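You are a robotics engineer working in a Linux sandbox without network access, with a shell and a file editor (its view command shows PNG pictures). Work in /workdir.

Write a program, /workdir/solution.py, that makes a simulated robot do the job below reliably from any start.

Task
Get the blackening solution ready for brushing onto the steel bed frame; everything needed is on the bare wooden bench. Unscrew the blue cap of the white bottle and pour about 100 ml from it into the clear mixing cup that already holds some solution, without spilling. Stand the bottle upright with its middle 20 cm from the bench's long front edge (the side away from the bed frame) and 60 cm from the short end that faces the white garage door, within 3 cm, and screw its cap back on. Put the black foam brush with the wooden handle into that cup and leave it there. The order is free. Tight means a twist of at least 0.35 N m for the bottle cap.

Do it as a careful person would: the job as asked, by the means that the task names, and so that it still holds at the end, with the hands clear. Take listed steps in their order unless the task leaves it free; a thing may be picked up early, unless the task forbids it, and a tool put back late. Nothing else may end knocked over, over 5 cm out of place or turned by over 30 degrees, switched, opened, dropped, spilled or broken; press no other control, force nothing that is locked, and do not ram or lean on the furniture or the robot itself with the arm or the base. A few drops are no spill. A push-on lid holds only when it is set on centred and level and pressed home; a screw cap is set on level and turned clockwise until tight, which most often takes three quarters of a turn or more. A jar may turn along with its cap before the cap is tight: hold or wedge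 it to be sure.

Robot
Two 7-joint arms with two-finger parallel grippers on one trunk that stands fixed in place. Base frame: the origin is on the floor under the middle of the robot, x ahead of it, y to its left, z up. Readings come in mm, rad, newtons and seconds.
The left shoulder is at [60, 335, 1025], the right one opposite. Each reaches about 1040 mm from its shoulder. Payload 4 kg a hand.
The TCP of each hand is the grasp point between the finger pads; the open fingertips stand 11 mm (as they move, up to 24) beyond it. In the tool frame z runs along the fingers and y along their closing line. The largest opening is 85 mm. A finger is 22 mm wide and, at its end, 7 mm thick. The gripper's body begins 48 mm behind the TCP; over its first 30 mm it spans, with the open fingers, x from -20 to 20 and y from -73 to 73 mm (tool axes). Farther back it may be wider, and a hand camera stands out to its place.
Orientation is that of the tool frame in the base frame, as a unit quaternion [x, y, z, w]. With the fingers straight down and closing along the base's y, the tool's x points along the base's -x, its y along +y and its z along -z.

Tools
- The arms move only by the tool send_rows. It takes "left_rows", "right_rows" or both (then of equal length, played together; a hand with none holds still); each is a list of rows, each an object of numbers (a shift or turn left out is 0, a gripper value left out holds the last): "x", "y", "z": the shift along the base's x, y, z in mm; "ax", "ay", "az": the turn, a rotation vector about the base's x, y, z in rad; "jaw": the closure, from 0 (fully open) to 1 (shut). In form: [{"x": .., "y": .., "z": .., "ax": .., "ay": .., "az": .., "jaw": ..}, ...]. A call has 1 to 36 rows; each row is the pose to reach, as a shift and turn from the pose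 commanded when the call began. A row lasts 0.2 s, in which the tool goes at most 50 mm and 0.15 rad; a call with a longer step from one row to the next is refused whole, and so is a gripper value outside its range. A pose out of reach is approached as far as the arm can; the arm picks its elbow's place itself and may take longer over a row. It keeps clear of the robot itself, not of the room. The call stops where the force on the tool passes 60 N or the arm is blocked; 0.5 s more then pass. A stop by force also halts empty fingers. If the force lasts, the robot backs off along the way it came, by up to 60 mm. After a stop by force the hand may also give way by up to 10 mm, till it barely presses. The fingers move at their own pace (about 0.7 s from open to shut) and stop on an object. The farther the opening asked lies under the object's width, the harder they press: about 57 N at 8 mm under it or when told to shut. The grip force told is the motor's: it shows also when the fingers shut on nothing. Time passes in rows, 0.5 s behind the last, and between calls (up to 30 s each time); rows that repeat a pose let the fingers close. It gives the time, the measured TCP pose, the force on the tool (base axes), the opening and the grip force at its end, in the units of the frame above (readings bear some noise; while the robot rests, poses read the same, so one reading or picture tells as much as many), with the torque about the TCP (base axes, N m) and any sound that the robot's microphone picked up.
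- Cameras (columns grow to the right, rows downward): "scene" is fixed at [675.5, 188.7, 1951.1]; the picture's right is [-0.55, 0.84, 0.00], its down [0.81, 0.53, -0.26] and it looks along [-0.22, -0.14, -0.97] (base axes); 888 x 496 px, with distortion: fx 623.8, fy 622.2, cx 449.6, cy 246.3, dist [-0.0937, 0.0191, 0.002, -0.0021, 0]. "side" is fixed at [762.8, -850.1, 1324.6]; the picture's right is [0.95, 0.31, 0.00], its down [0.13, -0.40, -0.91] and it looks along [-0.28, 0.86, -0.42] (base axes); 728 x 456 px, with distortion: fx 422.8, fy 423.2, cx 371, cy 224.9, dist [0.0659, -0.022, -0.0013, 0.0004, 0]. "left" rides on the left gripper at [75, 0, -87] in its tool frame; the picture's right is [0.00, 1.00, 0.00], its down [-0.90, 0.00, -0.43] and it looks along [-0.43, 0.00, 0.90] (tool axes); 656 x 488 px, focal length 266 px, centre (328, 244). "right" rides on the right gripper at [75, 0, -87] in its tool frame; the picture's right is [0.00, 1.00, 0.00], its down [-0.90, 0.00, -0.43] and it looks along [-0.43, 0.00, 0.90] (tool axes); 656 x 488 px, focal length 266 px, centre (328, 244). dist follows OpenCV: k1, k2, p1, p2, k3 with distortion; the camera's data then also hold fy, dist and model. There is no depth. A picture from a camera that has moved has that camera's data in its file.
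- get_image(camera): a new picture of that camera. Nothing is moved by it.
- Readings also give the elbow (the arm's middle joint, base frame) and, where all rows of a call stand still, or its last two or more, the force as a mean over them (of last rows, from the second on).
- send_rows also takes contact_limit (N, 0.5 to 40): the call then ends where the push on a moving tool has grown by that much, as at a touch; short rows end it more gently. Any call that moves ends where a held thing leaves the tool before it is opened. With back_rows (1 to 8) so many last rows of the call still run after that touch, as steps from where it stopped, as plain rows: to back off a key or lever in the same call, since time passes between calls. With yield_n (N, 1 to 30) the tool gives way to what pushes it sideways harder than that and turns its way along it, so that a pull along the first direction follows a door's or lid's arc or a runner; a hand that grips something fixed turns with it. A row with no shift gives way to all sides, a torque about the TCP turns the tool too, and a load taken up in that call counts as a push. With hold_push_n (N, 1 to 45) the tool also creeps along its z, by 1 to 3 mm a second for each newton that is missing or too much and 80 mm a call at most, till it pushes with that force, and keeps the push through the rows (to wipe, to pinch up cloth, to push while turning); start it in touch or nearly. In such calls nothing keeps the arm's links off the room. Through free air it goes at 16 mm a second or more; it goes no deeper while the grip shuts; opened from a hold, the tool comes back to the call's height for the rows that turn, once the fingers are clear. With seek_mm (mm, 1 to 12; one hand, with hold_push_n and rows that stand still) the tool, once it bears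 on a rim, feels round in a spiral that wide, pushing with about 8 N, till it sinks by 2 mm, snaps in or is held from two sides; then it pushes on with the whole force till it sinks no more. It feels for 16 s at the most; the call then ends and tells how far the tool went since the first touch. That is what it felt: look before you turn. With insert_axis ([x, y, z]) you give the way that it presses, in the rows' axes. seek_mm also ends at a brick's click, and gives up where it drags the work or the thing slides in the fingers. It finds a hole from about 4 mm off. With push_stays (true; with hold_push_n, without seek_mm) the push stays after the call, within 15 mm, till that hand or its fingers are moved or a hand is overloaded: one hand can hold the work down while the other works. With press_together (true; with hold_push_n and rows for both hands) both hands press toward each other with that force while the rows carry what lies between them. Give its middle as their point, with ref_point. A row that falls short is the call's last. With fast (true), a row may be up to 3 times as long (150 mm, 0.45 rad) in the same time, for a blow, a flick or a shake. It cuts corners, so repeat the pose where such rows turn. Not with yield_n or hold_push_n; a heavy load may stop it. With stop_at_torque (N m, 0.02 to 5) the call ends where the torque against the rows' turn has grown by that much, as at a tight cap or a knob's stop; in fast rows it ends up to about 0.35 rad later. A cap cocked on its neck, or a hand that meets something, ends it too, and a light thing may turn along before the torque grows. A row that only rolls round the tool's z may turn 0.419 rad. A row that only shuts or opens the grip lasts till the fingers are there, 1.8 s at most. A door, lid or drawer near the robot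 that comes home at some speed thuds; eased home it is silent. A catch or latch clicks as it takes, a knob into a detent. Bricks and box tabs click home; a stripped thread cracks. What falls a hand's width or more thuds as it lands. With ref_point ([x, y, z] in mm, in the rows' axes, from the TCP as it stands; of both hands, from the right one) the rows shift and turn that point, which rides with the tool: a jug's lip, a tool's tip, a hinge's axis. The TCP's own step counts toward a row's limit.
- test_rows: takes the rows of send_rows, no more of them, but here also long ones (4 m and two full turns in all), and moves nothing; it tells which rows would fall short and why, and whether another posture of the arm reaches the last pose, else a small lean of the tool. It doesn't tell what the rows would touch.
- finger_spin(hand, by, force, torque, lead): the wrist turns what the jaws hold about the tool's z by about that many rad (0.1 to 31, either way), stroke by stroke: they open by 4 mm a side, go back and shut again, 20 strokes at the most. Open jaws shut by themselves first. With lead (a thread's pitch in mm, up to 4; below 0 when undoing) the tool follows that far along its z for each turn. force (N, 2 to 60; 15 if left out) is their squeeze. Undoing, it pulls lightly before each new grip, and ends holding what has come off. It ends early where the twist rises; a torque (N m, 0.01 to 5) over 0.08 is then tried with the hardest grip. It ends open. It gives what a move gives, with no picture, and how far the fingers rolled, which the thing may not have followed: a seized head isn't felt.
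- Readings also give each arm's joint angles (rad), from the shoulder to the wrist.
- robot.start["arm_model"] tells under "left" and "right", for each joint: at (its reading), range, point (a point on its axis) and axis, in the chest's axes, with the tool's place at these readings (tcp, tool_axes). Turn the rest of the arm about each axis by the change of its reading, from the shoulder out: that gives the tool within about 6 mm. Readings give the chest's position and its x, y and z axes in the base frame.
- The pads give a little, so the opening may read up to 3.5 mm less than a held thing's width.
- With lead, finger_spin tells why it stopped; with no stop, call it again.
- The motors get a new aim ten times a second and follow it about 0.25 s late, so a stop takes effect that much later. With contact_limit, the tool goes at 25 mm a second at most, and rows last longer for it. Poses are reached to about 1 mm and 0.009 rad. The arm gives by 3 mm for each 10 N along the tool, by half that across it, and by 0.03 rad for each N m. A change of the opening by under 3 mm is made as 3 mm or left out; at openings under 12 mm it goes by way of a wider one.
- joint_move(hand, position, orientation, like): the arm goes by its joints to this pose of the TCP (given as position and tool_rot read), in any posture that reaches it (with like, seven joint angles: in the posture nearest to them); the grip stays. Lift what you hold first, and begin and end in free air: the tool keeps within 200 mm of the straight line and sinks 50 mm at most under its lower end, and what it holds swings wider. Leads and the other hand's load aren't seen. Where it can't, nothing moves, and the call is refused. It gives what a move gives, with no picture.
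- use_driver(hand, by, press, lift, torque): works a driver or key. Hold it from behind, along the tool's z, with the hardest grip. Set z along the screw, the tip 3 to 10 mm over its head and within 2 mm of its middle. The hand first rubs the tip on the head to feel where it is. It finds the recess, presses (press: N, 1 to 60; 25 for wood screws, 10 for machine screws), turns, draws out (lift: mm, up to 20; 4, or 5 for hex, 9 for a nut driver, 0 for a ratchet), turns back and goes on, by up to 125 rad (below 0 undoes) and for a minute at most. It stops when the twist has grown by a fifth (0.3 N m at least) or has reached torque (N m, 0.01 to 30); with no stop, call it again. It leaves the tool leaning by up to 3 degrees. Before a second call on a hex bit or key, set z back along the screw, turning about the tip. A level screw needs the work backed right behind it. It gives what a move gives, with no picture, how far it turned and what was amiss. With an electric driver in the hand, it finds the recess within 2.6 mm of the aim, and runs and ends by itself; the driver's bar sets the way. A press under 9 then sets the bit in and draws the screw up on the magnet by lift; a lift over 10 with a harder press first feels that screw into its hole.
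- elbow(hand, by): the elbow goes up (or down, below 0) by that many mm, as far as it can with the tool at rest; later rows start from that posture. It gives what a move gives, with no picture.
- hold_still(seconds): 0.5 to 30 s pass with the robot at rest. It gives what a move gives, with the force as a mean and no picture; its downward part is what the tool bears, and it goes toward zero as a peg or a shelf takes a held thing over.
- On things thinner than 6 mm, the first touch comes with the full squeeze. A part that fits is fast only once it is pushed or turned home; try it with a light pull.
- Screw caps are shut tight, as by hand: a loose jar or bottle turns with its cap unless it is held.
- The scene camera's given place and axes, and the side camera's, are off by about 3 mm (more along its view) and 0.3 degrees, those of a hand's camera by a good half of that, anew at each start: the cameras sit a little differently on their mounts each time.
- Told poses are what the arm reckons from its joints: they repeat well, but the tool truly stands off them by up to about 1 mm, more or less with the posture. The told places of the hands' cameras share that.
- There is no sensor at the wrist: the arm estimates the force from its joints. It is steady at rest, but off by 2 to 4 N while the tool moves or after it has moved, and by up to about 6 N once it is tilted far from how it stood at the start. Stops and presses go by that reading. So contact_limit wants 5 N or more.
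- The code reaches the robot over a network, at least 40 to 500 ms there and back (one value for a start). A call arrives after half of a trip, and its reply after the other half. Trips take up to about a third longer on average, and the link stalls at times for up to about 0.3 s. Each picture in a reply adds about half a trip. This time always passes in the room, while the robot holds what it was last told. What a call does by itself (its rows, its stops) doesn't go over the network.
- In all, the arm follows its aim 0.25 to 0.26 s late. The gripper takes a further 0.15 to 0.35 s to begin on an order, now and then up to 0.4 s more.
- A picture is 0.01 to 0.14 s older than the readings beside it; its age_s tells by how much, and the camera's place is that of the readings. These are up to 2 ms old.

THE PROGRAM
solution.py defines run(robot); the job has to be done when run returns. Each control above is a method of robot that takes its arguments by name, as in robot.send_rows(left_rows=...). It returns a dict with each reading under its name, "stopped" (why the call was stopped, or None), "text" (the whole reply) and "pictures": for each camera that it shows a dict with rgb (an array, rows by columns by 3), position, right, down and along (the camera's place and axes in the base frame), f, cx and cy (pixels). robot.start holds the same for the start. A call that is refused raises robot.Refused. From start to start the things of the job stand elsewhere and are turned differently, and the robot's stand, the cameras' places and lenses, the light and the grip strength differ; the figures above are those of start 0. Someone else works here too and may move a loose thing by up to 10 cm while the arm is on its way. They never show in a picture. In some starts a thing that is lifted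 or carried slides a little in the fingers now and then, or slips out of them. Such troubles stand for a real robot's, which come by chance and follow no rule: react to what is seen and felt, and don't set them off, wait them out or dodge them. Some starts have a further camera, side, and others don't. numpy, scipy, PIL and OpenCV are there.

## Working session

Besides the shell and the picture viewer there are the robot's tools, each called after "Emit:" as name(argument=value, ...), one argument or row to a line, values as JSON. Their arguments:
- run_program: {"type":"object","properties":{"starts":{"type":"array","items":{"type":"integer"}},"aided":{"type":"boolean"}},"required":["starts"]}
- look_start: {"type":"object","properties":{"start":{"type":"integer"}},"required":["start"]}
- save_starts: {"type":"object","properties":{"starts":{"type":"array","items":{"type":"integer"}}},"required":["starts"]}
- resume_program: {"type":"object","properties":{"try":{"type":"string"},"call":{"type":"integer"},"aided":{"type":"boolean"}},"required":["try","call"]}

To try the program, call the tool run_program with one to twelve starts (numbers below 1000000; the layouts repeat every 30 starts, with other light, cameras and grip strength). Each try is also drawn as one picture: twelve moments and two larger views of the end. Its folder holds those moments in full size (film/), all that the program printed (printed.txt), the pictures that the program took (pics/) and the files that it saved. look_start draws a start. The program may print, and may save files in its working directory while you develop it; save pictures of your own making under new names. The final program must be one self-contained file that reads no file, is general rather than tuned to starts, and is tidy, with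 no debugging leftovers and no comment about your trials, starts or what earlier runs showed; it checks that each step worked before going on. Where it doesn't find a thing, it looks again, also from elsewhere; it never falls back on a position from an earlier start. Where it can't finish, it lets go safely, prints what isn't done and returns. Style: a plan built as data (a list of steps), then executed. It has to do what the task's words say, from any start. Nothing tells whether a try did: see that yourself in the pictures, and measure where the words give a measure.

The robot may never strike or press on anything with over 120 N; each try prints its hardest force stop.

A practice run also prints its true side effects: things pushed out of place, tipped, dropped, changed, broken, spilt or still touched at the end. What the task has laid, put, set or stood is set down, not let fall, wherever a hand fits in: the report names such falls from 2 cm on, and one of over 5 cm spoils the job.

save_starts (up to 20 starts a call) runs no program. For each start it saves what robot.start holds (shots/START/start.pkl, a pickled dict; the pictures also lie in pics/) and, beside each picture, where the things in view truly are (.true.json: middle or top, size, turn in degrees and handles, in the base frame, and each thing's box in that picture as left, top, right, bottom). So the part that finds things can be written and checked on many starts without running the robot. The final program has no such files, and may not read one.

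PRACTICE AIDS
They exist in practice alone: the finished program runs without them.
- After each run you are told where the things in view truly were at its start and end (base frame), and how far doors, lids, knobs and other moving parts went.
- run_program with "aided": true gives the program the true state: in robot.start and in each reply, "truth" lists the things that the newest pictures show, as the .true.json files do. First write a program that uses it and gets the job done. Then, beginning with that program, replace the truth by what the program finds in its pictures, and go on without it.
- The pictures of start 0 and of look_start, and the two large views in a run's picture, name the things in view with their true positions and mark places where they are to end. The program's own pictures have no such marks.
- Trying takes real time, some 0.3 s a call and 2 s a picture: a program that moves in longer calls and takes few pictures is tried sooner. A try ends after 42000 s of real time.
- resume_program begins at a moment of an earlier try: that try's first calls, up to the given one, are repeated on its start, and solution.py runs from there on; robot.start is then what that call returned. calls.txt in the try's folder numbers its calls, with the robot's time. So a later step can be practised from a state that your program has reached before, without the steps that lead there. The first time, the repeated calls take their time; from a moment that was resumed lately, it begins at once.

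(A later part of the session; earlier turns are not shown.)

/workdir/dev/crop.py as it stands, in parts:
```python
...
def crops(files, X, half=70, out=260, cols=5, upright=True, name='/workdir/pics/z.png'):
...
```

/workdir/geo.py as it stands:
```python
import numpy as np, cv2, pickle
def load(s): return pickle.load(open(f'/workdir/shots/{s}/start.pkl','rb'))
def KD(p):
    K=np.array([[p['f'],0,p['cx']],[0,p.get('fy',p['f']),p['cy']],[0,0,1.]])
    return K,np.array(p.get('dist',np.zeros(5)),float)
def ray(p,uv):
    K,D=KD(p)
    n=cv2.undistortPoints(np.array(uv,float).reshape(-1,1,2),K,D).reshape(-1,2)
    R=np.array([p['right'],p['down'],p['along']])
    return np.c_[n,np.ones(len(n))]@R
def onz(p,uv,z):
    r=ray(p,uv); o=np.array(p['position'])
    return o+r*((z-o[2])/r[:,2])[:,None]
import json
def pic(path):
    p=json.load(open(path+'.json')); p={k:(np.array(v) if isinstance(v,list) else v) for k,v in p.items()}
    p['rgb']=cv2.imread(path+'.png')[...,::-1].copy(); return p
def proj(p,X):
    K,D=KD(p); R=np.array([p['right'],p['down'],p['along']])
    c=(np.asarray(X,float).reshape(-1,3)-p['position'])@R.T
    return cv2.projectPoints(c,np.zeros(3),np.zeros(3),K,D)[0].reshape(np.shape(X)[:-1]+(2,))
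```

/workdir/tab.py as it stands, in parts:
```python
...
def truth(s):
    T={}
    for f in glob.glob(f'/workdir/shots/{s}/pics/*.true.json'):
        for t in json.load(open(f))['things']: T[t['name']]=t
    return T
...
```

```bash
cd /workdir && cat src/f_plan.py
```

```text
# ---------------------------------------------------------------- planning

GRIP_PITCH, GRIP_HEIGHT, GRIP_SHORT, STAND_OFF = rad(13), 83.0, 5.0, 115.0
CAP_GRIP, CAP_LOOK, CAP_OPENING = 178.0, 262.0, 52.0
LOW_CARRY, HIGH_CARRY = 18.0, RIM_HEIGHT + 26
LIP_INSET, LIP_CLEARANCE, MOST_TILT = 18.0, 14.0, rad(118)
BRUSH_OPENING, BRUSH_STAND_OFF, CUP_FLOOR = 64.0, 100.0, 4.0

BOTTLE_BALLS = np.vstack([np.c_[26 * heading(rad(np.arange(0, 360, 45.0))) + 11 * UP, np.full(8, 12.0)],
                          [(0, 0, 38, 38), (0, 0, 76, 38), (0, 0, 112, 38), (0, 0, 145, 22), (0, 0, 160, 19)]])
CAP_BALLS = np.array([(0.0, 0.0, 14.0, 20.0)])
BRUSH_BALLS = np.array([(x, 0, 0, 8) for x in (-80, -60, -40, -20, 0, 20)]
                       + [(x, y, 0, 10) for x in (31, 47, 63, 79) for y in (-17, 0, 17)], float)


class Grip:
    """Where a held thing's frame lies in the tool frame. Several grips may be stacked."""

    def __init__(self, tool_p, tool_R):
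        """From the tool's pose in the thing's frame."""
        self.tool_p, self.tool_R = tool_p, tool_R

    def __getitem__(self, index):
        return Grip(self.tool_p[index], self.tool_R[index])

    def tool(self, p, R):
        """The tool's pose with the thing at p, R."""
        return p + apply(R, self.tool_p), R @ self.tool_R

    def thing(self, p, R):
        """The thing's pose with the tool at p, R."""
        R = R @ np.swapaxes(self.tool_R, -1, -2)
        return p - apply(R, self.tool_p), R

    def load(self, balls):
        return place_balls(balls, *self.thing(np.zeros(3), np.eye(3)))


SIDE_GRIP = Grip(np.array([-GRIP_SHORT, 0, GRIP_HEIGHT]), tool_axes(0.0, GRIP_PITCH))


def cheapest(cost, what):
    best = np.argmin(cost)
    if not np.isfinite(cost[best]):
        raise Trouble(f"there is no way to {what}")
    return best


def side_approach(xy, yaw, back):
    """The tool's pose that far back from holding the standing bottle."""
    return SIDE_GRIP.tool(on_bench(xy) - np.asarray(back)[..., None] * heading(yaw), turn(UP, yaw))


def side_costs(hand, xy):
    """Directions from which to take or leave the bottle standing at xy, and their costs."""
    yaws = rad(np.arange(-120, 121, 5.0))
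    p, R = side_approach(xy, yaws[:, None], np.linspace(0, STAND_OFF, 4))
    p = np.concatenate([p, p[:, -1:] + 60 * UP], 1)
    return yaws, hand.cost(p, R, hand_balls(FULL_OPENING), ("bottle", "bench", "brush"))


def plan_carry(hand, grip, balls, start, end, lifts, skip, others):
    """A level way for a held thing between two places (x, y, height, yaw): its cost and the tool's poses."""
    start, end = np.asarray(start, float), np.asarray(end, float)
    t = np.linspace(0, 1, 13)[:, None]
    bends = np.arange(-140, 141, 70.0)
    dx, dy, lift, dyaw = grid(bends, bends, lifts, rad([-35, 0, 35]))
    way = start + t * (end - start) + 4 * t * (1 - t) * np.c_[dx, dy, 0 * dx, dyaw][:, None]
    way[..., 2] = lift[:, None]
    way = np.concatenate([np.tile(start, (len(way), 1, 1)), way, np.tile(end, (len(way), 1, 1))], 1)
    at, axes = on_bench(way, way[..., 2]), turn(UP, way[..., 3])
    p, R = grip.tool(at, axes)
    load = place_balls(balls, at, axes)
    load_gap = np.minimum(hand.room.clearance(load, skip), gap_between(load, others))[:, 1:-1].min(1)
    cost = (hand.cost(p, R, hand_balls(hand.width), skip, others) + strain(load_gap, 6, 22)
            + np.hypot(dx, dy) / 400 + np.abs(dyaw) / 4 + (lift - min(lifts)) / 250)
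    best = np.argmin(cost)
    return cost[best], p[best, 1:], R[best, 1:]


def carry_bottle(hand, grip, start, end, others):
    lifts = [lift for lift in (LOW_CARRY, 45.0, HIGH_CARRY, HIGH_CARRY + 60) if lift >= max(start[2], end[2]) - 5]
    return plan_carry(hand, grip, BOTTLE_BALLS, start, end, lifts or [start[2]], ("bottle", "bench"), others)


def first_carry(hand, grip, start, ends, costs, others, what):
    """Among the cheapest ends, the best one together with the way there."""
    order = [k for k in np.argsort(costs)[:10] if np.isfinite(costs[k])]
    best = (np.inf,)
    for k in order:
        if costs[k] < best[0]:
            cost, p, R = carry_bottle(hand, grip, start, ends[k], others)
            best = min(best, (costs[k] + 0.5 * cost, ends[k], p, R), key=lambda choice: choice[0])
    if not np.isfinite(best[0]):
        raise Trouble(f"there is no way to {what}")
    return best[1:]


def standing_gap(room, xy):
    """How far the bottle would stand from other things at each place."""
    return room.clearance(place_balls(BOTTLE_BALLS, on_bench(xy), np.eye(3)), ("bottle", "bench"))


def work_costs(left, right, places):
    """The cost of working the cap with the bottle at each place (x, y, height, yaw)."""
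    over = on_bench(places[:, None], np.array([CAP_GRIP, CAP_LOOK + 20]))
    toward = over[:, :1] - right.arm.shoulder
    spun = np.array([(0, 0, 10, 35), (0, 0, -50, 70), (0, 0, -125, 110), (0, 0, -240, 55)], float)
    p, R = side_approach(places[:, None], places[:, None, 3], np.array([0, 40.0]))
    return (right.cost(over, tool_axes(np.arctan2(toward[..., 1], toward[..., 0]), np.pi / 2), spun, ("bottle",))
            + left.cost(p, R, hand_balls(FULL_OPENING), ("bottle", "bench", "brush"))
            + strain(standing_gap(left.room, places), 10, 45)
            + strain(left.room.bench.measure(places)[:, 0], BOTTLE_RADIUS + 12, BOTTLE_RADIUS + 45)
            + 2 * np.maximum(places[:, 3] - rad(10), 0))


def plan_work_spot(left, right, grip, start):
    """Where to stand the bottle so that both hands can work on it, and the way there."""
    from_front, from_end, yaw = grid(np.arange(55, 230, 20.0), np.arange(350, 950, 30.0), rad(np.arange(-80, 26, 15.0)))
    places = np.c_[left.room.bench.point(from_front, from_end), 0 * yaw, yaw]
    costs = work_costs(left, right, places) + norm(places[:, :2] - start[:2]) / 1200 + np.abs(yaw - start[3]) / 10
    return first_carry(left, grip, start, places, costs, right.balls, "stand the bottle within reach of both hands")


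def pour_poses(grip, cup, yaw, side, tilt):
    """The tool's pose with the bottle tilted to one side of its heading, the lip over the cup and clear of the rim."""
    tilt = np.asarray(tilt, float)
    back = NECK_TOP - np.linspace(0, NECK_TOP, 85)
    bulge = np.interp(NECK_TOP - back, *BOTTLE.T) - NECK_RADIUS
    sine, cosine = np.sin(tilt)[..., None], np.cos(tilt)[..., None]
    over_cup = bulge * cosine - back * sine > LIP_INSET - RIM_RADIUS - LIP_CLEARANCE
    height = RIM_HEIGHT + LIP_CLEARANCE + np.max((back * cosine + bulge * sine) * over_cup, -1)
    side = np.asarray(side, float)[..., None]
    R = turn(side * heading(yaw), tilt) @ turn(UP, yaw)
    lip = on_bench(cup, height) - LIP_INSET * side * heading(yaw - np.pi / 2)
    p, R = grip.tool(lip - apply(R, NECK_TOP * UP - side * (0, NECK_RADIUS, 0)), R)
    balls = place_balls(hand_balls(2 * BOTTLE_RADIUS), p, R)
    room = (balls[..., 3] + LIP_CLEARANCE) ** 2 - np.maximum(norm(balls[..., :2] - cup) - RIM_RADIUS, 0) ** 2
    lift = (BENCH_TOP + RIM_HEIGHT + np.sqrt(np.abs(room)) - balls[..., 2]) * (room > 0)
    return p + lift.max(-1, initial=0)[..., None] * UP, R


CAMERA_AT = np.array([75.0, 0.0, -87.0])
CAMERA_AXES = np.array([[0, 1, 0], [-0.903, 0, -0.429], [-0.429, 0, 0.903]])


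def watch_costs(hand, cup):
    """Poses from which the hand's camera sees the whole cup from the side, above its own fingers, and their costs."""
    toward = cup - hand.arm.shoulder[:2]
    look, distance, height, aside, pitch, roll = grid(
        np.arctan2(toward[1], toward[0]) + rad(np.arange(-90, 91, 15.0)), (210, 260, 320, 390), (95, 130, 165, 200),
        rad([-30, 0, 30]), rad([10, 22, 35, 50]), rad(np.arange(-135, 181, 45.0)))
    eye = on_bench(cup, height) - distance[:, None] * heading(look)
    R = tool_axes(look + aside, pitch, roll)
    outline = np.vstack([on_bench(cup, h) + r * heading(rad(np.arange(0, 360, 45.0))) for h, r in ((0, 55), (125, 62))])
    seen = (outline - eye[:, None]) @ R @ CAMERA_AXES.T
    u, v = np.moveaxis(seen[..., :2] / np.maximum(seen[..., 2:], 1e-3), -1, 0)
    slope = (height - 35) / distance
    fine = (np.abs(u).max(1) < 0.95) & (v.min(1) > -0.87) & ((v - 0.3 * np.abs(u)).max(1) < 0.03) & (slope < 0.62)
    eye, R = eye[fine], R[fine]
    p = eye - apply(R, CAMERA_AT)
    cost = hand.cost(p[:, None] + np.array([0, 60.0])[:, None] * UP, R[:, None], hand.body, ("bottle",), least=12)
    cost += (np.abs(distance - 260) / 300 + np.maximum(slope - 0.35, 0) + np.abs(aside) / 4 + np.abs(roll) / 15)[fine]
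    order = np.argsort(cost)[:min(400, np.isfinite(cost).sum())]
    return p[order], R[order], eye[order], cost[order]


def plan_pour(left, right, grip, start):
    """The heading and side for pouring, the way there, and the pose from which the right hand watches."""
    room, cup = left.room, left.room.cup
    yaws, sides = grid(rad(np.arange(-100, 101, 10.0)), (-1, 1))
    tilts = np.linspace(0, MOST_TILT, 7)
    p, R = pour_poses(grip, cup, yaws[:, None], sides[:, None], tilts)
    loads = place_balls(grip.load(BOTTLE_BALLS), p, R)
    costs = (left.cost(p, R, hand_balls(left.width), ("bottle", "cup"))
             + strain(room.clearance(loads, ("bottle", "cup")).min(1), 12, 40)
             + np.abs(yaws - rad(-25)) / 6)
    watch_p, watch_R, eye, watch_cost = watch_costs(right, cup)
    watcher = np.concatenate([right.arm.balls(at, watch_R, right.arm.solve(at, watch_R)[1], right.body)
                              for at in (watch_p, watch_p + 110 * UP)], 1)
    sight = eye[:, None] + np.linspace(0.05, 0.85, 12)[:, None] * (on_bench(cup, 45) - eye)[:, None]
    sight = np.concatenate([sight, np.broadcast_to(np.linspace(3, 30, 12)[:, None], sight.shape[:2] + (1,))], -1)
    watch_cost += strain(room.clearance(sight, ("bottle", "cup", "bench")), 0, 15)
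    best = (np.inf,)
    for k in np.argsort(costs)[:16]:
        if costs[k] >= best[0] or not len(watch_cost):
            break
        pourer = left.arm.balls(p[k], R[k], left.arm.solve(p[k], R[k])[1], left.body).reshape(-1, 4)
        watching = watch_cost + strain(gap_between(watcher, pourer), 25, 80) + strain(gap_between(sight, pourer), 0, 20)
        w = np.argmin(watching)
        if costs[k] + watching[w] < best[0]:
            end = np.r_[grip.thing(p[k, 0], R[k, 0])[0][:2], HIGH_CARRY, yaws[k]]
            cost, way_p, way_R = carry_bottle(left, grip, start, end, right.balls)
            choice = (costs[k] + watching[w] + 0.5 * cost, yaws[k], sides[k], (way_p, way_R), (watch_p[w], watch_R[w]))
            best = min(best, choice, key=lambda c: c[0])
    if not np.isfinite(best[0]):
        raise Trouble("there is no way to pour into the cup and watch it")
    note("pour plan cost %.2f yaw %d side %d" % (best[0], np.degrees(best[1]), best[2]))  #dbg
    return best[1:]


def brush_grips():
    """Ways to take the lying brush by its handle, with the fingertips just off the bench, and what each costs."""
    along, pitch, roll = grid((-72, -58, -35, -5), rad([50, 63, 77, 90, 103, 117, 130]), (0, np.pi))
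    reach = finger_reach(2 * HANDLE_RADIUS)
    height = reach * np.sin(pitch) + 11 * np.abs(np.cos(pitch)) + 1.5
    p = np.c_[along - (reach - 16) * np.cos(pitch), 0 * along, height - FOAM_HEIGHT / 2]
    R = tool_axes(0 * pitch, pitch, roll)
    balls = place_balls(hand_balls(BRUSH_OPENING, fingers=False), p, R)
    lowest = (balls[..., 2] - balls[..., 3]).min(1) + FOAM_HEIGHT / 2
    return Grip(p, R), 1.5 * np.cos(pitch) ** 2 + (along + 72) / 150 + strain(lowest, 8, 25)


BRUSH_GRIPS, BRUSH_GRIP_COSTS = brush_grips()


def lying(poses):
    """The frames of the brush lying at (x, y, direction of the foam)."""
    return on_bench(poses, FOAM_HEIGHT / 2), turn(UP, poses[..., 2])


def pick_costs(hand, grips, poses):
    """The cost of taking up or laying down the brush; grips and poses broadcast."""
    p, R = grips.tool(*lying(poses))
    path = np.stack([p - BRUSH_STAND_OFF * R[..., 2], p - 45 * R[..., 2], p, p + 50 * UP], -2)
    R = np.broadcast_to(R, p.shape + (3,)).reshape(-1, 1, 3, 3)
    cost = hand.cost(path.reshape(-1, 4, 3), R, hand_balls(BRUSH_OPENING), ("brush", "bench"), hand.other.balls, 0, 25)
    return cost.reshape(p.shape[:-1])


def dip_poses(grips, cup, yaw, lean, height):
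    """The tool's pose with the brush foam down in the cup's middle, its tip that high over the cup's floor."""
    R = turn(UP, yaw) @ turn((0, 1, 0), np.pi / 2 + lean)
    foam = on_bench(cup, CUP_FLOOR + FOAM_LENGTH / 2 + height)
    return grips.tool(foam - (BRUSH_LENGTH - FOAM_LENGTH) / 2 * R[..., 0], R)


def plan_dip(hand, grips):
    """For each grip the cost, yaw and lean of the best way to put the brush into the cup."""
    yaw, lean = grid(rad(np.arange(0, 360, 12.0)), rad([0, -9, 9, -18, 18]))
    p, R = dip_poses(grips[:, None, None], hand.room.cup, yaw[:, None], lean[:, None], np.linspace(0, HIGH_CARRY, 3))
    cost = hand.cost(p.reshape(-1, 3, 3), R.reshape(-1, 1, 3, 3), hand_balls(BRUSH_OPENING), ("brush",),
                     hand.other.balls, 4, 20).reshape(p.shape[:2]) + 3 * lean ** 2
    best = np.argmin(cost, 1)
    return cost.min(1), yaw[best], lean[best]


def plan_pick(hands, brush):
    """The hand and grip for the brush and, where no grip serves the cup as well, a better place to lay it first."""
    dips = [plan_dip(hand, BRUSH_GRIPS)[0] + BRUSH_GRIP_COSTS for hand in hands]
    picks = [pick_costs(hand, BRUSH_GRIPS, brush) for hand in hands]
    direct = np.add(picks, dips)
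    h, g = np.unravel_index(np.argmin(direct), direct.shape)
    best = (direct[h, g], hands[h], BRUSH_GRIPS[g], None)
    note("brush direct %.2f" % best[0], hands[h].name, BRUSH_GRIPS.tool_p[g], BRUSH_GRIPS.tool_R[g][:, 2], BRUSH_GRIPS.tool_R[g][:, 0])  #dbg
    if best[0] > 1.6:
        room = hands[0].room
        from_front, from_end, spin = grid((80, 130, 180), np.arange(300, 1100, 70.0), rad(np.arange(-150, 151, 30.0)))
        poses = np.c_[room.bench.point(from_front, from_end), brush[2] + spin]
        balls = place_balls(BRUSH_BALLS, *lying(poses))
        later = np.min([pick_costs(hand, BRUSH_GRIPS[k], poses) + dip[k]
                        for hand, dip in zip(hands, dips) for k in np.argsort(dip)[:3]], 0)
        later += (strain(room.clearance(balls, ("brush", "bench")), 10, 40) + np.abs(spin) / 8
                  + strain(room.bench.measure(balls)[..., 0].min(1), 15, 40))
        for hand, pick in zip(hands, picks):
            first = pick + BRUSH_GRIP_COSTS
            for g in np.argsort(first)[:4]:
                costs = first[g] + pick_costs(hand, BRUSH_GRIPS[g], poses) + later + 1.0
                k = np.argmin(costs)
                if costs[k] < best[0]:
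                    cost = carry_brush(hand, BRUSH_GRIPS[g], brush, poses[k])[0]
                    best = min(best, (costs[k] + 0.3 * cost, hand, BRUSH_GRIPS[g], poses[k]), key=lambda c: c[0])
        note("brush relay %.2f" % best[0], best[1].name, best[3])  #dbg
    if not np.isfinite(best[0]):
        raise Trouble("there is no way to take the brush")
    return best[1:]


def carry_brush(hand, grip, start, end):
    start, end = (np.insert(pose, 2, FOAM_HEIGHT / 2) for pose in (start, end))
    return plan_carry(hand, grip, BRUSH_BALLS, start, end, (45.0, 160.0, 210.0), ("brush", "bench"), hand.other.balls)
```

```bash
cd /workdir && cat src/g_job.py; cat dev/lib.py dev/p1.py dev/crop.py dev/mont.py
```

```text
# ---------------------------------------------------------------- the job

BOTTLE_SQUEEZE = 2 * BOTTLE_RADIUS - 12.5
SCORES = {"bottle": (0.52, 0.36), "cup": (0.42, 0.42), "brush": (0.66, 0.66)}


class Job:
    """The state of the work, and its steps. A step that has failed can be begun again."""

    def __init__(self, robot):
        self.link = Link(robot)
        self.left, self.right = self.hands = Hand(self.link, "left"), Hand(self.link, "right")
        self.left.other, self.right.other = self.right, self.left
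        self.room = None
        self.grip = None
        self.capped = True
        self.scene_error = np.zeros(2)
        self.first_volume, self.poured = None, 0.0

    # ------------------------------------------------------------ looking

    def overview(self, camera="scene"):
        picture = self.link.picture(camera)
        circle = heading(rad(np.arange(0, 360, 45.0))) @ np.array([picture["right"], picture["down"], picture["along"]])
        return View(picture, [ball[:3] + 0.85 * ball[3] * circle for hand in self.hands for ball in hand.balls])

    def spot(self, name, view, near=None, radius=0):
        """Where the view shows the thing, or None."""
        if name == "brush":
            pose, value = find_brush(view, self.room, near, radius)
        else:
            score = cup_score if name == "cup" else self.bottle_score
            pose, value = find_round(score, view, self.room, near, radius)
        close = norm(view.origin - on_bench(pose)) < 600
        note("t %.0f" % self.link.readings["clock"], name, "close" if close else "far", pose, "%.2f" % value)  #dbg
        return pose if value >= SCORES[name][int(close)] else None

    def bottle_score(self, view, xy):
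        score = (bottle_score if self.capped else open_bottle_score)(view, xy)
        return score if self.room.cup is None else score * (norm(xy - self.room.cup) > RIM_RADIUS)

    def views(self):
        """Ever more looks at the bench: from the fixed cameras, then from the free hands."""
        yield self.overview()
        free = [hand for hand in self.hands if not len(hand.load)]
        for hand in free:
            hand.park()
        yield self.overview()
        if "side" in self.link.robot.start["pictures"]:
            yield self.overview("side")
        for hand in free:
            for y in (1.0, 0.1):
                p = hand.arm.shoulder * (1, y, 1) + (440, 0, 110)
                hand.travel(p, tool_axes(0.0, rad(80)))
                yield hand.view()
            hand.park()

    def search(self, name):
        for view in self.views():
            pose = self.spot(name, view)
            if pose is not None:
                setattr(self.room, name, pose)
                return pose
        raise Trouble(f"the {name} is nowhere to be seen")

    def update(self, *names):
        """Notes where these things are now, if the scene camera shows that they have been moved."""
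        view = self.overview()
        self.room.set_clutter(carve([view], self.room, self.room.heights))
        for name in names:
            known = getattr(self.room, name)
            pose = None if known is None else self.spot(name, view, known, 125)
            if pose is not None and norm(pose[:2] - known[:2]) > 18:
                setattr(self.room, name, pose)

    def survey(self):
        views = [self.overview(), self.left.view(), self.right.view()]
        bench = find_bench(views)
        if bench is None:
            self.set_room(Room(Bench((400.0, 700.0), 0.0)))
            views = list(self.views())[1:]
            bench = find_bench(views)
            if bench is None:
                raise Trouble("the bench's edges are not to be seen")
        note("bench", bench.corner, bench.yaw)  #dbg
        self.set_room(Room(bench))
        for name in ("cup", "bottle", "brush"):
            setattr(self.room, name, self.spot(name, views[0]))
        self.room.set_clutter(find_clutter(views, self.room))
        missing = [name for name in ("cup", "bottle", "brush") if getattr(self.room, name) is None]
        for name in missing:
            self.search(name)
        if missing:
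            self.room.set_clutter(find_clutter(views, self.room))

    def set_room(self, room):
        self.room = self.left.room = self.right.room = room

    # ------------------------------------------------------------ the bottle

    def take_bottle(self):
        """Takes the bottle from the side, looking again all the way in."""
        if self.grip is not None:
            return self.check_bottle()
        left, room = self.left, self.room
        if room.bottle is None:
            self.search("bottle")
        self.right.park()
        if left.width < FULL_OPENING - 3:
            left.grip(FULL_OPENING)
        for _ in range(4):
            yaws, costs = side_costs(left, room.bottle)
            yaw = yaws[cheapest(costs + np.abs(yaws - rad(-35)) / 8, "take the bottle")]
            left.travel(*side_approach(room.bottle, yaw, STAND_OFF))
            self.update("cup")
            if self.close_in(yaw):
                left.grip(BOTTLE_SQUEEZE)
                self.set_grip(SIDE_GRIP)
                return self.check_bottle()
        raise Trouble("the bottle was never where the hand went")

    def close_in(self, yaw):
        left, room = self.left, self.room
        for back, leeway in ((60.0, 25.0), (0.0, 12.0)):
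            view = left.view()
            xy = self.spot("bottle", view, room.bottle, 20)
            if xy is None or norm(xy - room.bottle) > leeway:
                if not back:
                    left.go(*side_approach(room.bottle, yaw, STAND_OFF))
                self.search("bottle")
                return False
            room.bottle = xy
            yaws, costs = side_costs(left, xy)
            if np.isinf(costs[np.argmin(np.abs(yaws - yaw))]):
                return False
            left.go(*side_approach(xy, yaw, back), step=16)
        return True

    def set_grip(self, grip):
        self.grip = grip
        self.left.load = NO_BALLS if grip is None else grip.load(BOTTLE_BALLS)
        self.room.bottle = None

    def bottle_place(self):
        """The held bottle's x, y, height over the bench and heading."""
        foot, axes = self.grip.thing(self.left.p, self.left.R)
        return np.r_[foot - BENCH_TOP * UP, np.arctan2(axes[1, 0], axes[0, 0])]

    def check_bottle(self):
        if abs(self.left.width - 2 * BOTTLE_RADIUS) > 8 or self.left.read("grasp_force") < 15:
            self.set_grip(None)
            self.left.grip(FULL_OPENING)
            self.back_off(self.left)
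            raise Trouble("the bottle is not in the hand")

    def back_off(self, hand):
        hand.follow([hand.p - 90 * hand.R[:, 2] * (1, 1, 0.3)], hand.R, step=20)

    def carry(self, p, R):
        """Lifts the bottle and takes it along the way; the last pose is left to the caller."""
        self.left.go(p[0], R[0], step=15)
        self.check_bottle()
        self.left.go(p[1:-1], R[1:-1], step=22, swing=0.08)
        self.check_bottle()

    def set_down(self, p, R):
        """Lowers the bottle till it stands, and lets it settle between the open fingers."""
        self.left.go(p + 12 * UP, R, step=15)
        self.left.touch(p - 0.5 * UP, force=9)
        place = self.bottle_place()
        self.left.grip(FULL_OPENING)
        self.set_grip(None)
        self.room.bottle = place[:2]
        return place

    def stand_for_work(self):
        """Has the bottle stand, held, where the right hand reaches its top."""
        self.take_bottle()
        place = self.bottle_place()
        cost = work_costs(self.left, self.right, place[None])[0]
        note("work cost here %.2f" % cost, place)  #dbg
        if place[2] < 3 and cost < 0.9:
            return
        self.update("cup", "brush")
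        place, p, R = plan_work_spot(self.left, self.right, self.grip, place)
        note("work spot", place)  #dbg
        self.carry(p, R)
        place = self.set_down(p[-1], R[-1])
        self.left.go(*side_approach(place[:2], place[3], 0.0))
        self.left.grip(BOTTLE_SQUEEZE)
        self.set_grip(SIDE_GRIP)
        self.check_bottle()

    def place_bottle(self):
        goal = self.room.bench.point(GOAL_FROM_FRONT, GOAL_FROM_END)
        self.take_bottle()
        self.update("cup", "brush")
        if standing_gap(self.room, goal) < 3:
            raise Trouble("the bottle's place is not free")
        yaws, costs = side_costs(self.left, goal)
        ends = np.c_[np.tile(goal, (len(yaws), 1)), 0 * yaws, yaws]
        start = self.bottle_place()
        _, p, R = first_carry(self.left, self.grip, start, ends, costs + np.abs(yaws - start[3]) / 8, self.right.balls,
                              "bring the bottle to its place")
        self.carry(p, R)
        place = self.set_down(p[-1], R[-1])
        self.left.go(*side_approach(place[:2], place[3], STAND_OFF), step=20)
        xy = self.spot("bottle", self.left.view(), goal, 30)
        self.room.bottle = xy
        if xy is None or norm(xy - goal) > 12:
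            raise Trouble("the bottle does not stand in its place")
        self.left.park()

    # ------------------------------------------------------------ the cap

    def centre_over(self, score, wrist):
        """The place of the bottle's top from two opposite sides, which cancels the camera's own error.

        Ends over that place, pointing down, with the last joint at wrist.
        """
        right, xy = self.right, self.bottle_place()[:2]
        over = on_bench(xy, CAP_LOOK)
        half_turn = np.sign(wrist) * np.pi
        right.travel(over, right.upright(over, wrist - half_turn))
        found = []
        for roll in (half_turn * right.arm.sense[6], 0):
            view = right.view()
            spot, value = find_round(score, view, self.room, xy, 14)
            note("top", spot, "%.2f" % value, xy)  #dbg
            if value < 0.35:
                raise Trouble("the bottle's top is not to be seen")
            found.append(spot)
            if roll:
                right.roll(roll)
        if norm(found[0] - found[1]) > 10:
            raise Trouble("the two looks at the bottle's top disagree")
        return np.mean(found, 0), tool_axes(np.arctan2(right.R[1, 0], right.R[0, 0]), np.pi / 2)

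    def holds_cap(self):
        return abs(self.right.width - 2 * CAP_RADIUS) < 4 and self.right.read("grasp_force") > 5

    def spin(self, **how):
        reply = self.link.call("finger_spin", hand="right", force=40, **how)
        note("spin", how, self.right.p, self.right.width, self.right.read("joint angles"), reply["text"][reply["text"].find("fingers rolled"):])  #dbg
        self.check_bottle()
        return reply

    def withdraw(self):
        """Takes the right hand up from the bottle and out of the way."""
        self.right.go(on_bench(self.right.p, CAP_LOOK), step=15)
        self.right.park()

    def uncap(self):
        self.stand_for_work()
        right = self.right
        right.grip(CAP_OPENING)
        xy, R = self.centre_over(top_score, -2.6)
        right.go(on_bench(xy, CAP_GRIP + 24), R, step=15)
        if right.touch(on_bench(xy, CAP_GRIP), force=10, step=4):
            right.go(on_bench(xy, CAP_LOOK), R, step=15)
            raise Trouble("the fingers met something on their way round the cap")
        for _ in range(3):
            self.spin(by=-12.0, torque=1.5, lead=-3.0)
            if self.holds_cap():
                break
        else:
            right.grip(CAP_OPENING)
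            self.withdraw()
            raise Trouble("the cap has not come off")
        self.capped, right.load = False, CAP_BALLS
        right.go(on_bench(right.p, CAP_LOOK), step=8)
        if find_round(mouth_score, right.view(), self.room, xy, 6)[1] < 0.35:
            raise Trouble("the bottle is not open")
        right.park()

    def recap(self):
        right = self.right
        right.park()
        self.stand_for_work()
        xy, R = self.centre_over(mouth_score, 2.6)
        right.go(on_bench(xy, CAP_GRIP + 22), R, step=15)
        right.view(); self.left.view()  #dbg
        met = right.touch(on_bench(xy, CAP_GRIP - 2), force=7, step=1.2)
        note("cap set", met, right.p, right.read("force"))  #dbg
        right.view(); self.left.view()  #dbg
        self.spin(by=14.0, torque=CAP_TWIST, lead=3.0)
        right.view(); self.left.view()  #dbg
        self.capped, right.load = True, NO_BALLS
        right.grip(CAP_OPENING)
        self.withdraw()

    # ------------------------------------------------------------ pouring

    def pour(self):
        left, right, room = self.left, self.right, self.room
        self.update("cup")
        yaw, side, way, watch = plan_pour(left, right, self.grip, self.bottle_place())
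        self.carry(*way)
        left.go(way[0][-1], way[1][-1], step=15)
        right.travel(*watch)
        cup = self.spot("cup", right.view(), room.cup, 25)
        room.cup = cup
        level, clear = find_level(right.view(), cup)
        first = cup_volume(level)
        note("level", level, clear, first)
        tilt = 0.0
        for goal in rad([30, 45, 50, 55, 60, 64, 68, 72, 76, 80, 83, 86, 89, 92, 95]):
            left.go(*pour_poses(self.grip, cup, yaw, side, np.linspace(tilt, goal, 8)), step=15, swing=0.06)
            tilt = goal
            for k in range(3):
                level, clear = find_level(right.view(), cup)
                note("t %.1f tilt %.0f level %.2f clear %.2f ml %.1f" % (self.link.readings["clock"], np.degrees(tilt), level, clear, cup_volume(level) - first), left.read("force"))
                if cup_volume(level) - first < 2: break
                if k == 0: left.view(); self.link.picture("side" if "side" in self.link.robot.start["pictures"] else "scene")
                self.link.call("hold_still", seconds=1.5)
            if cup_volume(level) - first > 85:
                break
        left.go(*pour_poses(self.grip, cup, yaw, side, np.linspace(tilt, 0, 20)), step=20, swing=0.09)
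        note(find_level(right.view(), cup))

    # ------------------------------------------------------------ the brush

    def holds_brush(self, hand):
        return abs(hand.width - 2 * HANDLE_RADIUS) < 4

    def take_brush(self):
        """Picks the brush up by its handle. Gives the hand, the grip and, if it has to be laid down first, where."""
        room = self.room
        for _ in range(4):
            hand, grip, stopover = plan_pick(self.hands, room.brush)
            p, R = grip.tool(*lying(room.brush))
            hand.grip(BRUSH_OPENING)
            hand.travel(p - BRUSH_STAND_OFF * R[:, 2], R)
            for back, leeway in ((45.0, 20.0), (0.0, 8.0)):
                pose = self.spot("brush", hand.view(), room.brush, 20)
                if pose is None or norm(pose[:2] - room.brush[:2]) > leeway or abs(wrap(pose[2] - room.brush[2])) > 0.2:
                    hand.park()
                    self.search("brush")
                    break
                room.brush = pose
                p, R = grip.tool(*lying(pose))
                hand.go(p - max(back, 15) * R[:, 2], R, step=15)
            else:
                if hand.touch(p, force=8, step=2.5):
                    hand.go(hand.p + 2 * UP)
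                hand.grip(0)
                note("brush width", hand.width, hand.p)  #dbg
                hand.go(hand.p + 35 * UP, step=10)
                if self.holds_brush(hand):
                    hand.load = grip.load(BRUSH_BALLS)
                    return hand, grip, stopover
                hand.grip(BRUSH_OPENING)
                hand.park()
                self.search("brush")
        raise Trouble("the brush could not be picked up")

    def dip_brush(self):
        room = self.room
        self.search("brush")
        self.update("cup")
        hand, grip, stopover = self.take_brush()
        if stopover is not None:
            _, p, R = carry_brush(hand, grip, room.brush, stopover)
            hand.go(p[:-1], R[:-1])
            hand.go(p[-1] + 10 * UP, R[-1], step=15)
            hand.touch(p[-1], force=8)
            hand.grip(BRUSH_OPENING)
            hand.load, room.brush = NO_BALLS, stopover
            hand.go(hand.p - BRUSH_STAND_OFF * hand.R[:, 2], step=20)
            hand.park()
            hand, grip, stopover = self.take_brush()
        room.brush = None
        hand.view()  #dbg
        cost, yaw, lean = (v[0] for v in plan_dip(hand, grip[None]))
        note("dip", cost, yaw, lean)  #dbg
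        hand.travel(*dip_poses(grip, room.cup, yaw, lean, HIGH_CARRY))
        hand.view()  #dbg
        self.update("cup")
        hand.go(*dip_poses(grip, room.cup, yaw, lean, 20), step=12)
        met = hand.touch(dip_poses(grip, room.cup, yaw, lean, 0)[0], force=7)
        note("dipped", met, hand.p, hand.width)  #dbg
        hand.grip(BRUSH_OPENING)
        hand.load = NO_BALLS
        hand.go(hand.p + 70 * UP, step=15)
        hand.park()
        self.overview()  #dbg


Step = namedtuple("Step", "what do")
PLAN = [
    Step("find the bench and the things on it", Job.survey),
    Step("take hold of the bottle", Job.take_bottle),
    Step("unscrew the cap", Job.uncap),
    Step("pour 100 ml into the cup", Job.pour),
    Step("screw the cap back on", Job.recap),
    Step("stand the bottle in its place", Job.place_bottle),
    Step("put the brush into the cup", Job.dip_brush),
]


def run(robot):
    job = Job(robot)
    for step in PLAN:
        print("%.0f" % job.link.readings["clock"], step.what)
        step.do(job)
import sys, glob, json, pickle, time; sys.path.insert(0,'/workdir')
_src=''.join(open(f).read() for f in sorted(glob.glob('/workdir/src/*.py')))
open('/tmp/all.py','w').write(_src)
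exec(compile(_src,'/tmp/all.py','exec'))
from geo import load, pic
from tab import truth
np.set_printoptions(precision=2,suppress=True,linewidth=170)
# offline planner test on saved starts
from lib import *
class Fake:
    class Refused(Exception): pass
    def __init__(s,d): s.start=d
    def get_image(s,camera): return {'pictures':s.start['pictures']}
def put(hand,p,R,width=None):
    q,e,_=hand.arm.solve(p,R); r=hand.link.readings
    r[hand.name+'_position']=p; r[hand.name+'_tool_rot']=Rotation.from_matrix(R).as_quat(); r[hand.name+'_joint angles']=q; r[hand.name+'_elbow']=e
    if width is not None: r[hand.name+'_grip_width']=width
def trav(hand,p,R):
    c=hand.plan_travel(p,R); dq=np.abs(np.diff(np.vstack([hand.read('joint angles'),c[3]]),axis=0)).max(1).sum(); put(hand,p,R); return '%.1f(%d,%d,%.1f%s)'%(*c[:3],dq,'v'*(len(c[3])-1))
def park(h): return trav(h,h.rest,h.upright(h.rest,np.clip(h.read('joint angles')[6],-2.4,2.4)))
import lib; lib.note=lambda *a:None
def setup(s):
    d=load(s); job=Job(Fake(d)); job.link.readings=dict(d); job.survey(); return job
if __name__=='__main__':
  for s in map(int,sys.argv[1:]):
    t=time.time(); job=setup(s); L,Rr=job.hands; room=job.room; out=['%2d'%s]
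    try:
        out+=[park(Rr)]; yaws,costs=side_costs(L,room.bottle); k=cheapest(costs+np.abs(yaws-rad(-35))/8,'take'); yaw=yaws[k]
        out+=['take %.0f %.1f'%(np.degrees(yaw),costs[k]),trav(L,*side_approach(room.bottle,yaw,STAND_OFF))]
        put(L,*side_approach(room.bottle,yaw,0.),68.5); job.set_grip(SIDE_GRIP); place=job.bottle_place()
        c=work_costs(L,Rr,place[None])[0]; out+=['here %.1f'%c]
        if c>=0.9:
            place,p,R=plan_work_spot(L,Rr,job.grip,place); put(L,p[-1],R[-1]); out+=['->%d,%d,%d %.1f lift %d'%(*place[:2],np.degrees(place[3]),work_costs(L,Rr,place[None])[0],p[0,2]-883)]
        over=on_bench(place,CAP_LOOK); out+=[trav(Rr,over,Rr.upright(over,0.54))]; Rr.load=CAP_BALLS; put(Rr,over,Rr.upright(over,0),33); out+=[park(Rr)]
        lib.note=lambda *a:out.append(' '.join(map(str,a)))
        yaw,side,way,watch=plan_pour(L,Rr,job.grip,job.bottle_place()); lib.note=lambda *a:None
        put(L,way[0][-1],way[1][-1]); eye=watch[0]+watch[1]@CAMERA_AT
        out+=['eye %d %d'%(norm(eye[:2]-room.cup),eye[2]-800),trav(Rr,*watch),park(Rr)]
        place,p,R=plan_work_spot(L,Rr,job.grip,job.bottle_place()); put(L,p[-1],R[-1]); out+=['->%d,%d,%d %.1f'%(*place[:2],np.degrees(place[3]),work_costs(L,Rr,place[None])[0])]
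        Rr.load=NO_BALLS
        goal=room.bench.point(200.,600.); yaws,costs=side_costs(L,goal); ends=np.c_[np.tile(goal,(len(yaws),1)),0*yaws,yaws]
        e,p,R=first_carry(L,job.grip,place,ends,costs+np.abs(yaws-place[3])/8,Rr.balls,'goal'); out+=['\n      goal gap %d yaw %d lift %d'%(standing_gap(room,goal),np.degrees(e[3]),p[0,2]-883)]
        job.set_grip(None); room.bottle=goal; put(L,*side_approach(goal,e[3],STAND_OFF),85); out+=[park(L)]
        lib.note=lambda *a:out.append(' '.join(map(str,a)))
        for _ in range(2):
            hand,grip,stop=plan_pick(job.hands,room.brush)
            if stop is None: break
            room.brush=stop
        lib.note=lambda *a:None
        p,R=grip.tool(*lying(room.brush)); out+=[trav(hand,p-100*R[:,2],R)]; put(hand,p+35*UP,R,11); hand.load=grip.load(BRUSH_BALLS); room.brush=None
        c,yaw,lean=(v[0] for v in plan_dip(hand,grip[None])); out+=['dip %.1f %d %d'%(c,np.degrees(yaw),np.degrees(lean)),trav(hand,*dip_poses(grip,room.cup,yaw,lean,HIGH_CARRY))]
        hand.load=NO_BALLS; put(hand,*dip_poses(grip,room.cup,yaw,lean,70),64); out+=[park(hand)]
    except Trouble as e: out+=['TROUBLE',str(e)]
    print(*out,'t%.0f'%(time.time()-t),flush=True)
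import sys; sys.path.insert(0,'/workdir')
import cv2, numpy as np, glob
from geo import pic, proj
def crops(files, X, half=70, out=260, cols=5, upright=True, name='/workdir/pics/z.png'):
    ims=[]
    for f in files:
        f=f[:-4] if f.endswith('.png') else f
        p=pic(f); X=np.array(X,float); u=proj(p,X); v=proj(p,X+[0,0,5]); d=v-u
        ang=np.degrees(np.arctan2(d[0],-d[1])) if upright else 0
        h=half*p['f']/np.linalg.norm(X-p['position'])
        M=cv2.getRotationMatrix2D((float(u[0]),float(u[1])),ang,out/2/h); M[:,2]+=out/2-u
        im=cv2.warpAffine(p['rgb'][...,::-1].copy(),M,(out,out),flags=cv2.INTER_CUBIC)
        cv2.putText(im,f.split('/')[-1],(3,14),0,0.45,(0,255,255),1); ims.append(im)
    while len(ims)%cols: ims.append(np.zeros_like(ims[0]))
    cv2.imwrite(name,np.vstack([np.hstack(ims[i:i+cols]) for i in range(0,len(ims),cols)]))
if __name__=='__main__':
    run,cam,a,b=sys.argv[1:5]; X=eval(sys.argv[5]); kw=eval('dict(%s)'%(sys.argv[6] if len(sys.argv)>6 else ''))
    fs=[f for f in sorted(glob.glob(f'/workdir/runs/{run}/pics/*_{cam}.png')) if int(a)<=int(f.split('/')[-1][:3])<=int(b)]
    crops(fs,X,**kw)
import sys, cv2, numpy as np
def mont(files,out,cols=3,size=(656,488)):
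    ims=[]
    for f in files:
        im=cv2.imread(f); s=min(size[0]/im.shape[1],size[1]/im.shape[0])
        im=cv2.resize(im,None,fx=s,fy=s,interpolation=cv2.INTER_AREA)
        c=np.zeros((size[1],size[0],3),np.uint8); c[:im.shape[0],:im.shape[1]]=im[:size[1],:size[0]]
        cv2.putText(c,f.split('/')[-1][:-4],(5,18),0,0.6,(0,255,255),2); ims.append(c)
    while len(ims)%cols: ims.append(np.zeros_like(ims[0]))
    cv2.imwrite(out,np.vstack([np.hstack(ims[i:i+cols]) for i in range(0,len(ims),cols)]))
if __name__=='__main__': mont(sys.argv[2:],'/workdir/pics/z.png',int(sys.argv[1]))
```

View /workdir/start0/pics/000_scene.png

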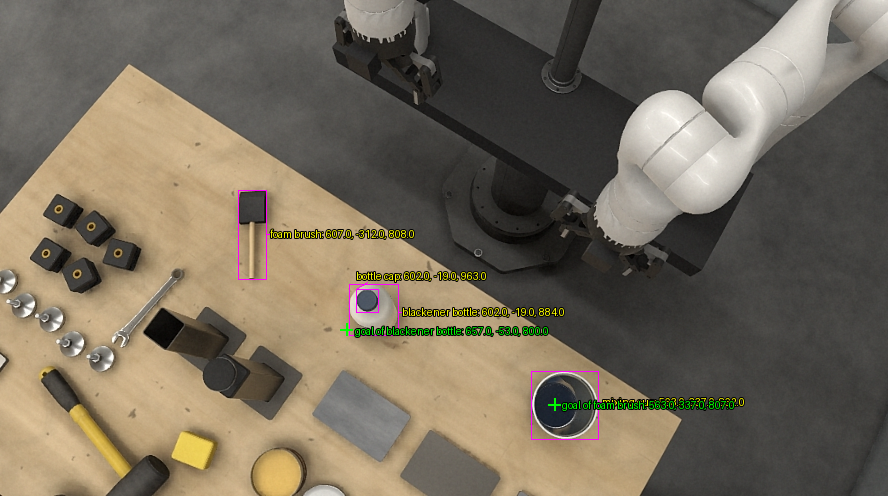

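```bash
cd /workdir && ls runs runs/006_start3 runs/006_start3/pics | head -150 | tr '\n' ' '; cat geo.py tab.py; tail -40 runs/006_start3/printed.txt | cut -c1-200
```

```text
runs: 003_start4 004_start0 005_start0 006_start0 006_start3  runs/006_start3: calls.txt film film.png pics printed.txt solution.py  runs/006_start3/pics: 000_left.json 000_left.png 000_right.json 000_right.png 000_scene.json 000_scene.png 000_side.json 000_side.png 001_scene.json 001_scene.png 002_left.json 002_left.png 003_right.json 003_right.png 011_scene.json 011_scene.png 012_left.json 012_left.png 014_left.json 014_left.png 018_scene.json 018_scene.png 033_right.json 033_right.png 036_right.json 036_right.png 042_right.json 042_right.png 046_scene.json 046_scene.png 055_right.json 055_right.png 056_right.json 056_right.png 059_right.json 059_right.png 061_right.json 061_right.png 063_right.json 063_right.png 065_right.json 065_right.png 068_right.json 068_right.png 070_right.json 070_right.png 072_right.json 072_right.png 074_right.json 074_right.png 077_right.json 077_right.png 079_right.json 079_right.png 081_right.json 081_right.png 083_right.json 083_right.png 084_left.json 084_left.png 085_side.json 085_side.png 088_right.json 088_right.png 090_right.json 090_right.png 093_right.json 093_right.png 094_left.json 094_left.png 095_side.json 095_side.png 098_right.json 098_right.png 100_right.json 100_right.png 103_right.json 103_right.png 104_left.json 104_left.png 105_side.json 105_side.png 108_right.json 108_right.png 110_right.json 110_right.png 113_right.json 113_right.png 114_left.json 114_left.png 115_side.json 115_side.png 118_right.json 118_right.png 120_right.json 120_right.png 124_right.json 124_right.png 127_scene.json 127_scene.png 140_right.json 140_right.png 142_right.json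 142_right.png 144_right.json 144_right.png 145_left.json 145_left.png 147_right.json 147_right.png 149_left.json 149_left.png 152_right.json 152_right.png 153_left.json 153_left.png 157_scene.json 157_scene.png 164_left.json 164_left.png 169_scene.json 169_scene.png 170_scene.json 170_scene.png 174_right.json 174_right.png 177_scene.json 177_scene.png 181_right.json 181_right.png 184_scene.json 184_scene.png 188_right.json 188_right.png import numpy as np, cv2, pickle
def load(s): return pickle.load(open(f'/workdir/shots/{s}/start.pkl','rb'))
def KD(p):
    K=np.array([[p['f'],0,p['cx']],[0,p.get('fy',p['f']),p['cy']],[0,0,1.]])
    return K,np.array(p.get('dist',np.zeros(5)),float)
def ray(p,uv):
    K,D=KD(p)
    n=cv2.undistortPoints(np.array(uv,float).reshape(-1,1,2),K,D).reshape(-1,2)
    R=np.array([p['right'],p['down'],p['along']])
    return np.c_[n,np.ones(len(n))]@R
def onz(p,uv,z):
    r=ray(p,uv); o=np.array(p['position'])
    return o+r*((z-o[2])/r[:,2])[:,None]
import json
def pic(path):
    p=json.load(open(path+'.json')); p={k:(np.array(v) if isinstance(v,list) else v) for k,v in p.items()}
    p['rgb']=cv2.imread(path+'.png')[...,::-1].copy(); return p
def proj(p,X):
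    K,D=KD(p); R=np.array([p['right'],p['down'],p['along']])
    c=(np.asarray(X,float).reshape(-1,3)-p['position'])@R.T
    return cv2.projectPoints(c,np.zeros(3),np.zeros(3),K,D)[0].reshape(np.shape(X)[:-1]+(2,))
import pickle, json, glob, numpy as np
def truth(s):
    T={}
    for f in glob.glob(f'/workdir/shots/{s}/pics/*.true.json'):
        for t in json.load(open(f))['things']: T[t['name']]=t
    return T
if __name__=='__main__':
  for s in range(40):
    d=pickle.load(open(f'/workdir/shots/{s}/start.pkl','rb'))
    T=truth(s)
    b=T.get('bare bench top')
    def g(n):
        t=T.get(n)
        return None if t is None else (t['centre'][:2],t['yaw'])
    print(s,'bench',b and (b['top'],b['yaw']),len(d['pictures']),'bot',g('blackener bottle'),'cup',g('mixing cup'),'brush',g('foam brush'),[(k,T[k].get('centre')) for k in T if k not in ('bare bench top','blackener bottle','bottle cap','mixing cup','foam brush')])
    t 343 bottle close [ 759.05 -110.31] 0.72
    left travel [ 360.07  460.09 1154.9 ] cost 0.65 110.0 0.0 1 [-0.41  0.03  0.    1.48 -0.    1.63  0.06]
    posture off [-0.3   0.03  0.11  1.48 -0.    1.63  0.07] [-0.41  0.03  0.    1.48 -0.    1.63  0.06]
355 put the brush into the cup
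    t 355 brush far [ 718.71 -272.49    4.32] 0.87
    t 355 cup far [684.62 346.4 ] 0.69
    brush direct 0.28 right [-70.01   0.    20.19] [-0.22  0.   -0.97] [ 0.97  0.   -0.22]
    right travel [ 736.77 -228.55  925.62] cost 0.42 0.0 110.0 1 [ 0.06  0.96 -0.    0.38 -0.21  1.7  -2.05]
    t 364 brush close [ 719.37 -259.7     4.32] 0.65
    right travel [ 359.93 -459.91 1154.9 ] cost 0.42 110.0 0.0 1 [-0.41  0.03 -0.    1.48  0.    1.63 -1.96]
    t 371 brush far [ 718.71 -272.49    4.32] 0.87
    brush direct 0.28 right [-70.01   0.    20.19] [-0.22  0.   -0.97] [ 0.97  0.   -0.22]
    right travel [ 736.77 -228.55  925.62] cost 0.42 0.0 110.0 1 [ 0.06  0.96 -0.    0.38 -0.21  1.7  -2.05]
    t 380 brush close [ 719.44 -260.29    4.32] 0.65
    right travel [ 359.93 -459.91 1154.9 ] cost 0.42 110.0 0.0 1 [-0.41  0.03 -0.    1.48  0.    1.63 -1.96]
    t 387 brush far [ 718.71 -272.49    4.32] 0.87
    brush direct 0.28 right [-70.01   0.    20.19] [-0.22  0.   -0.97] [ 0.97  0.   -0.22]
    right travel [ 736.77 -228.55  925.62] cost 0.42 0.0 110.0 1 [ 0.06  0.96 -0.    0.38 -0.21  1.7  -2.05]
    t 396 brush close [ 719.17 -260.37    4.32] 0.65
    right travel [ 359.93 -459.91 1154.9 ] cost 0.43 110.0 0.0 1 [-0.41  0.03 -0.    1.48  0.    1.63 -2.  ]
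    t 402 brush far [ 718.71 -272.49    4.32] 0.87
    brush direct 0.28 right [-70.01   0.    20.19] [-0.22  0.   -0.97] [ 0.97  0.   -0.22]
    right travel [ 736.77 -228.55  925.62] cost 0.42 0.0 110.0 1 [ 0.06  0.96 -0.    0.38 -0.21  1.7  -2.05]
    t 411 brush close [ 718.94 -259.73    4.32] 0.65
    right travel [ 359.93 -459.91 1154.9 ] cost 0.42 110.0 0.0 1 [-0.41  0.03 -0.    1.48  0.    1.63 -1.96]
    t 417 brush far [ 718.71 -272.49    4.32] 0.87
Traceback (most recent call last):
  File "solution.py", line 1521, in run
    step.do(job)
    ~~~~~~~^^^^^
  File "solution.py", line 1477, in dip_brush
    hand, grip, stopover = self.take_brush()
                           ~~~~~~~~~~~~~~~^^
  File "solution.py", line 1471, in take_brush
    raise Trouble("the brush could not be picked up")
<run_path>.Trouble: the brush could not be picked up
```

```bash
cd /workdir && cat > /tmp/a.py <<'E'
import sys; sys.path.insert(0,'/workdir'); sys.path.insert(0,'/workdir/dev')
from lib import *
import crop
fs=[];
ims=[]
for s in range(30):
    t=truth(s)
    if s==0: print(t)
E
python3 /tmp/a.py
```

```text
{'blackener bottle': {'name': 'blackener bottle', 'centre': [602.0, -19.0, 884.0], 'size': [72.0, 72.0, 168.0], 'yaw': -2.0, 'tilt': 0, 'foot_top_z': [800.0, 968.0], 'box': [143, 256, 219, 321]}, 'mixing cup': {'name': 'mixing cup', 'centre': [563.0, 337.0, 862.0], 'size': [101.0, 98.0, 124.0], 'yaw': -122.0, 'tilt': 0, 'foot_top_z': [800.0, 924.0], 'box': [359, 236, 428, 319]}, 'bare bench top': {'name': 'bare bench top', 'top': [855.0, -115.0, 800.0], 'size': [1290.0, 760.0], 'yaw': -90.0}, 'foam brush': {'name': 'foam brush', 'centre': [607.0, -312.0, 808.0], 'size': [175.0, 50.0, 16.0], 'yaw': -143.0, 'tilt': 0, 'foot_top_z': [800.0, 816.0], 'box': [2, 236, 96, 304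]}, 'bottle cap': {'name': 'bottle cap', 'centre': [602.0, -19.0, 963.0], 'size': [33.0, 33.0, 16.0], 'yaw': -2.0, 'tilt': 0, 'foot_top_z': [955.0, 971.0], 'box': [138, 317, 164, 341]}}
```

```bash
cd /workdir && python3 - <<'E'
import sys; sys.path.insert(0,'dev')
from crop import *
from tab import truth
ims=[]
import cv2
out=[]
for s in range(30):
    t=truth(s)['mixing cup']['centre']
    crops([f'shots/{s}/pics/000_left'],(t[0],t[1],850),half=75,out=210,cols=1,name='/tmp/c.png'); out.append(cv2.imread('/tmp/c.png'))
cv2.imwrite('pics/z.png',np.vstack([np.hstack(out[i:i+6]) for i in range(0,30,6)]))
E
```

```text
(no output)
```

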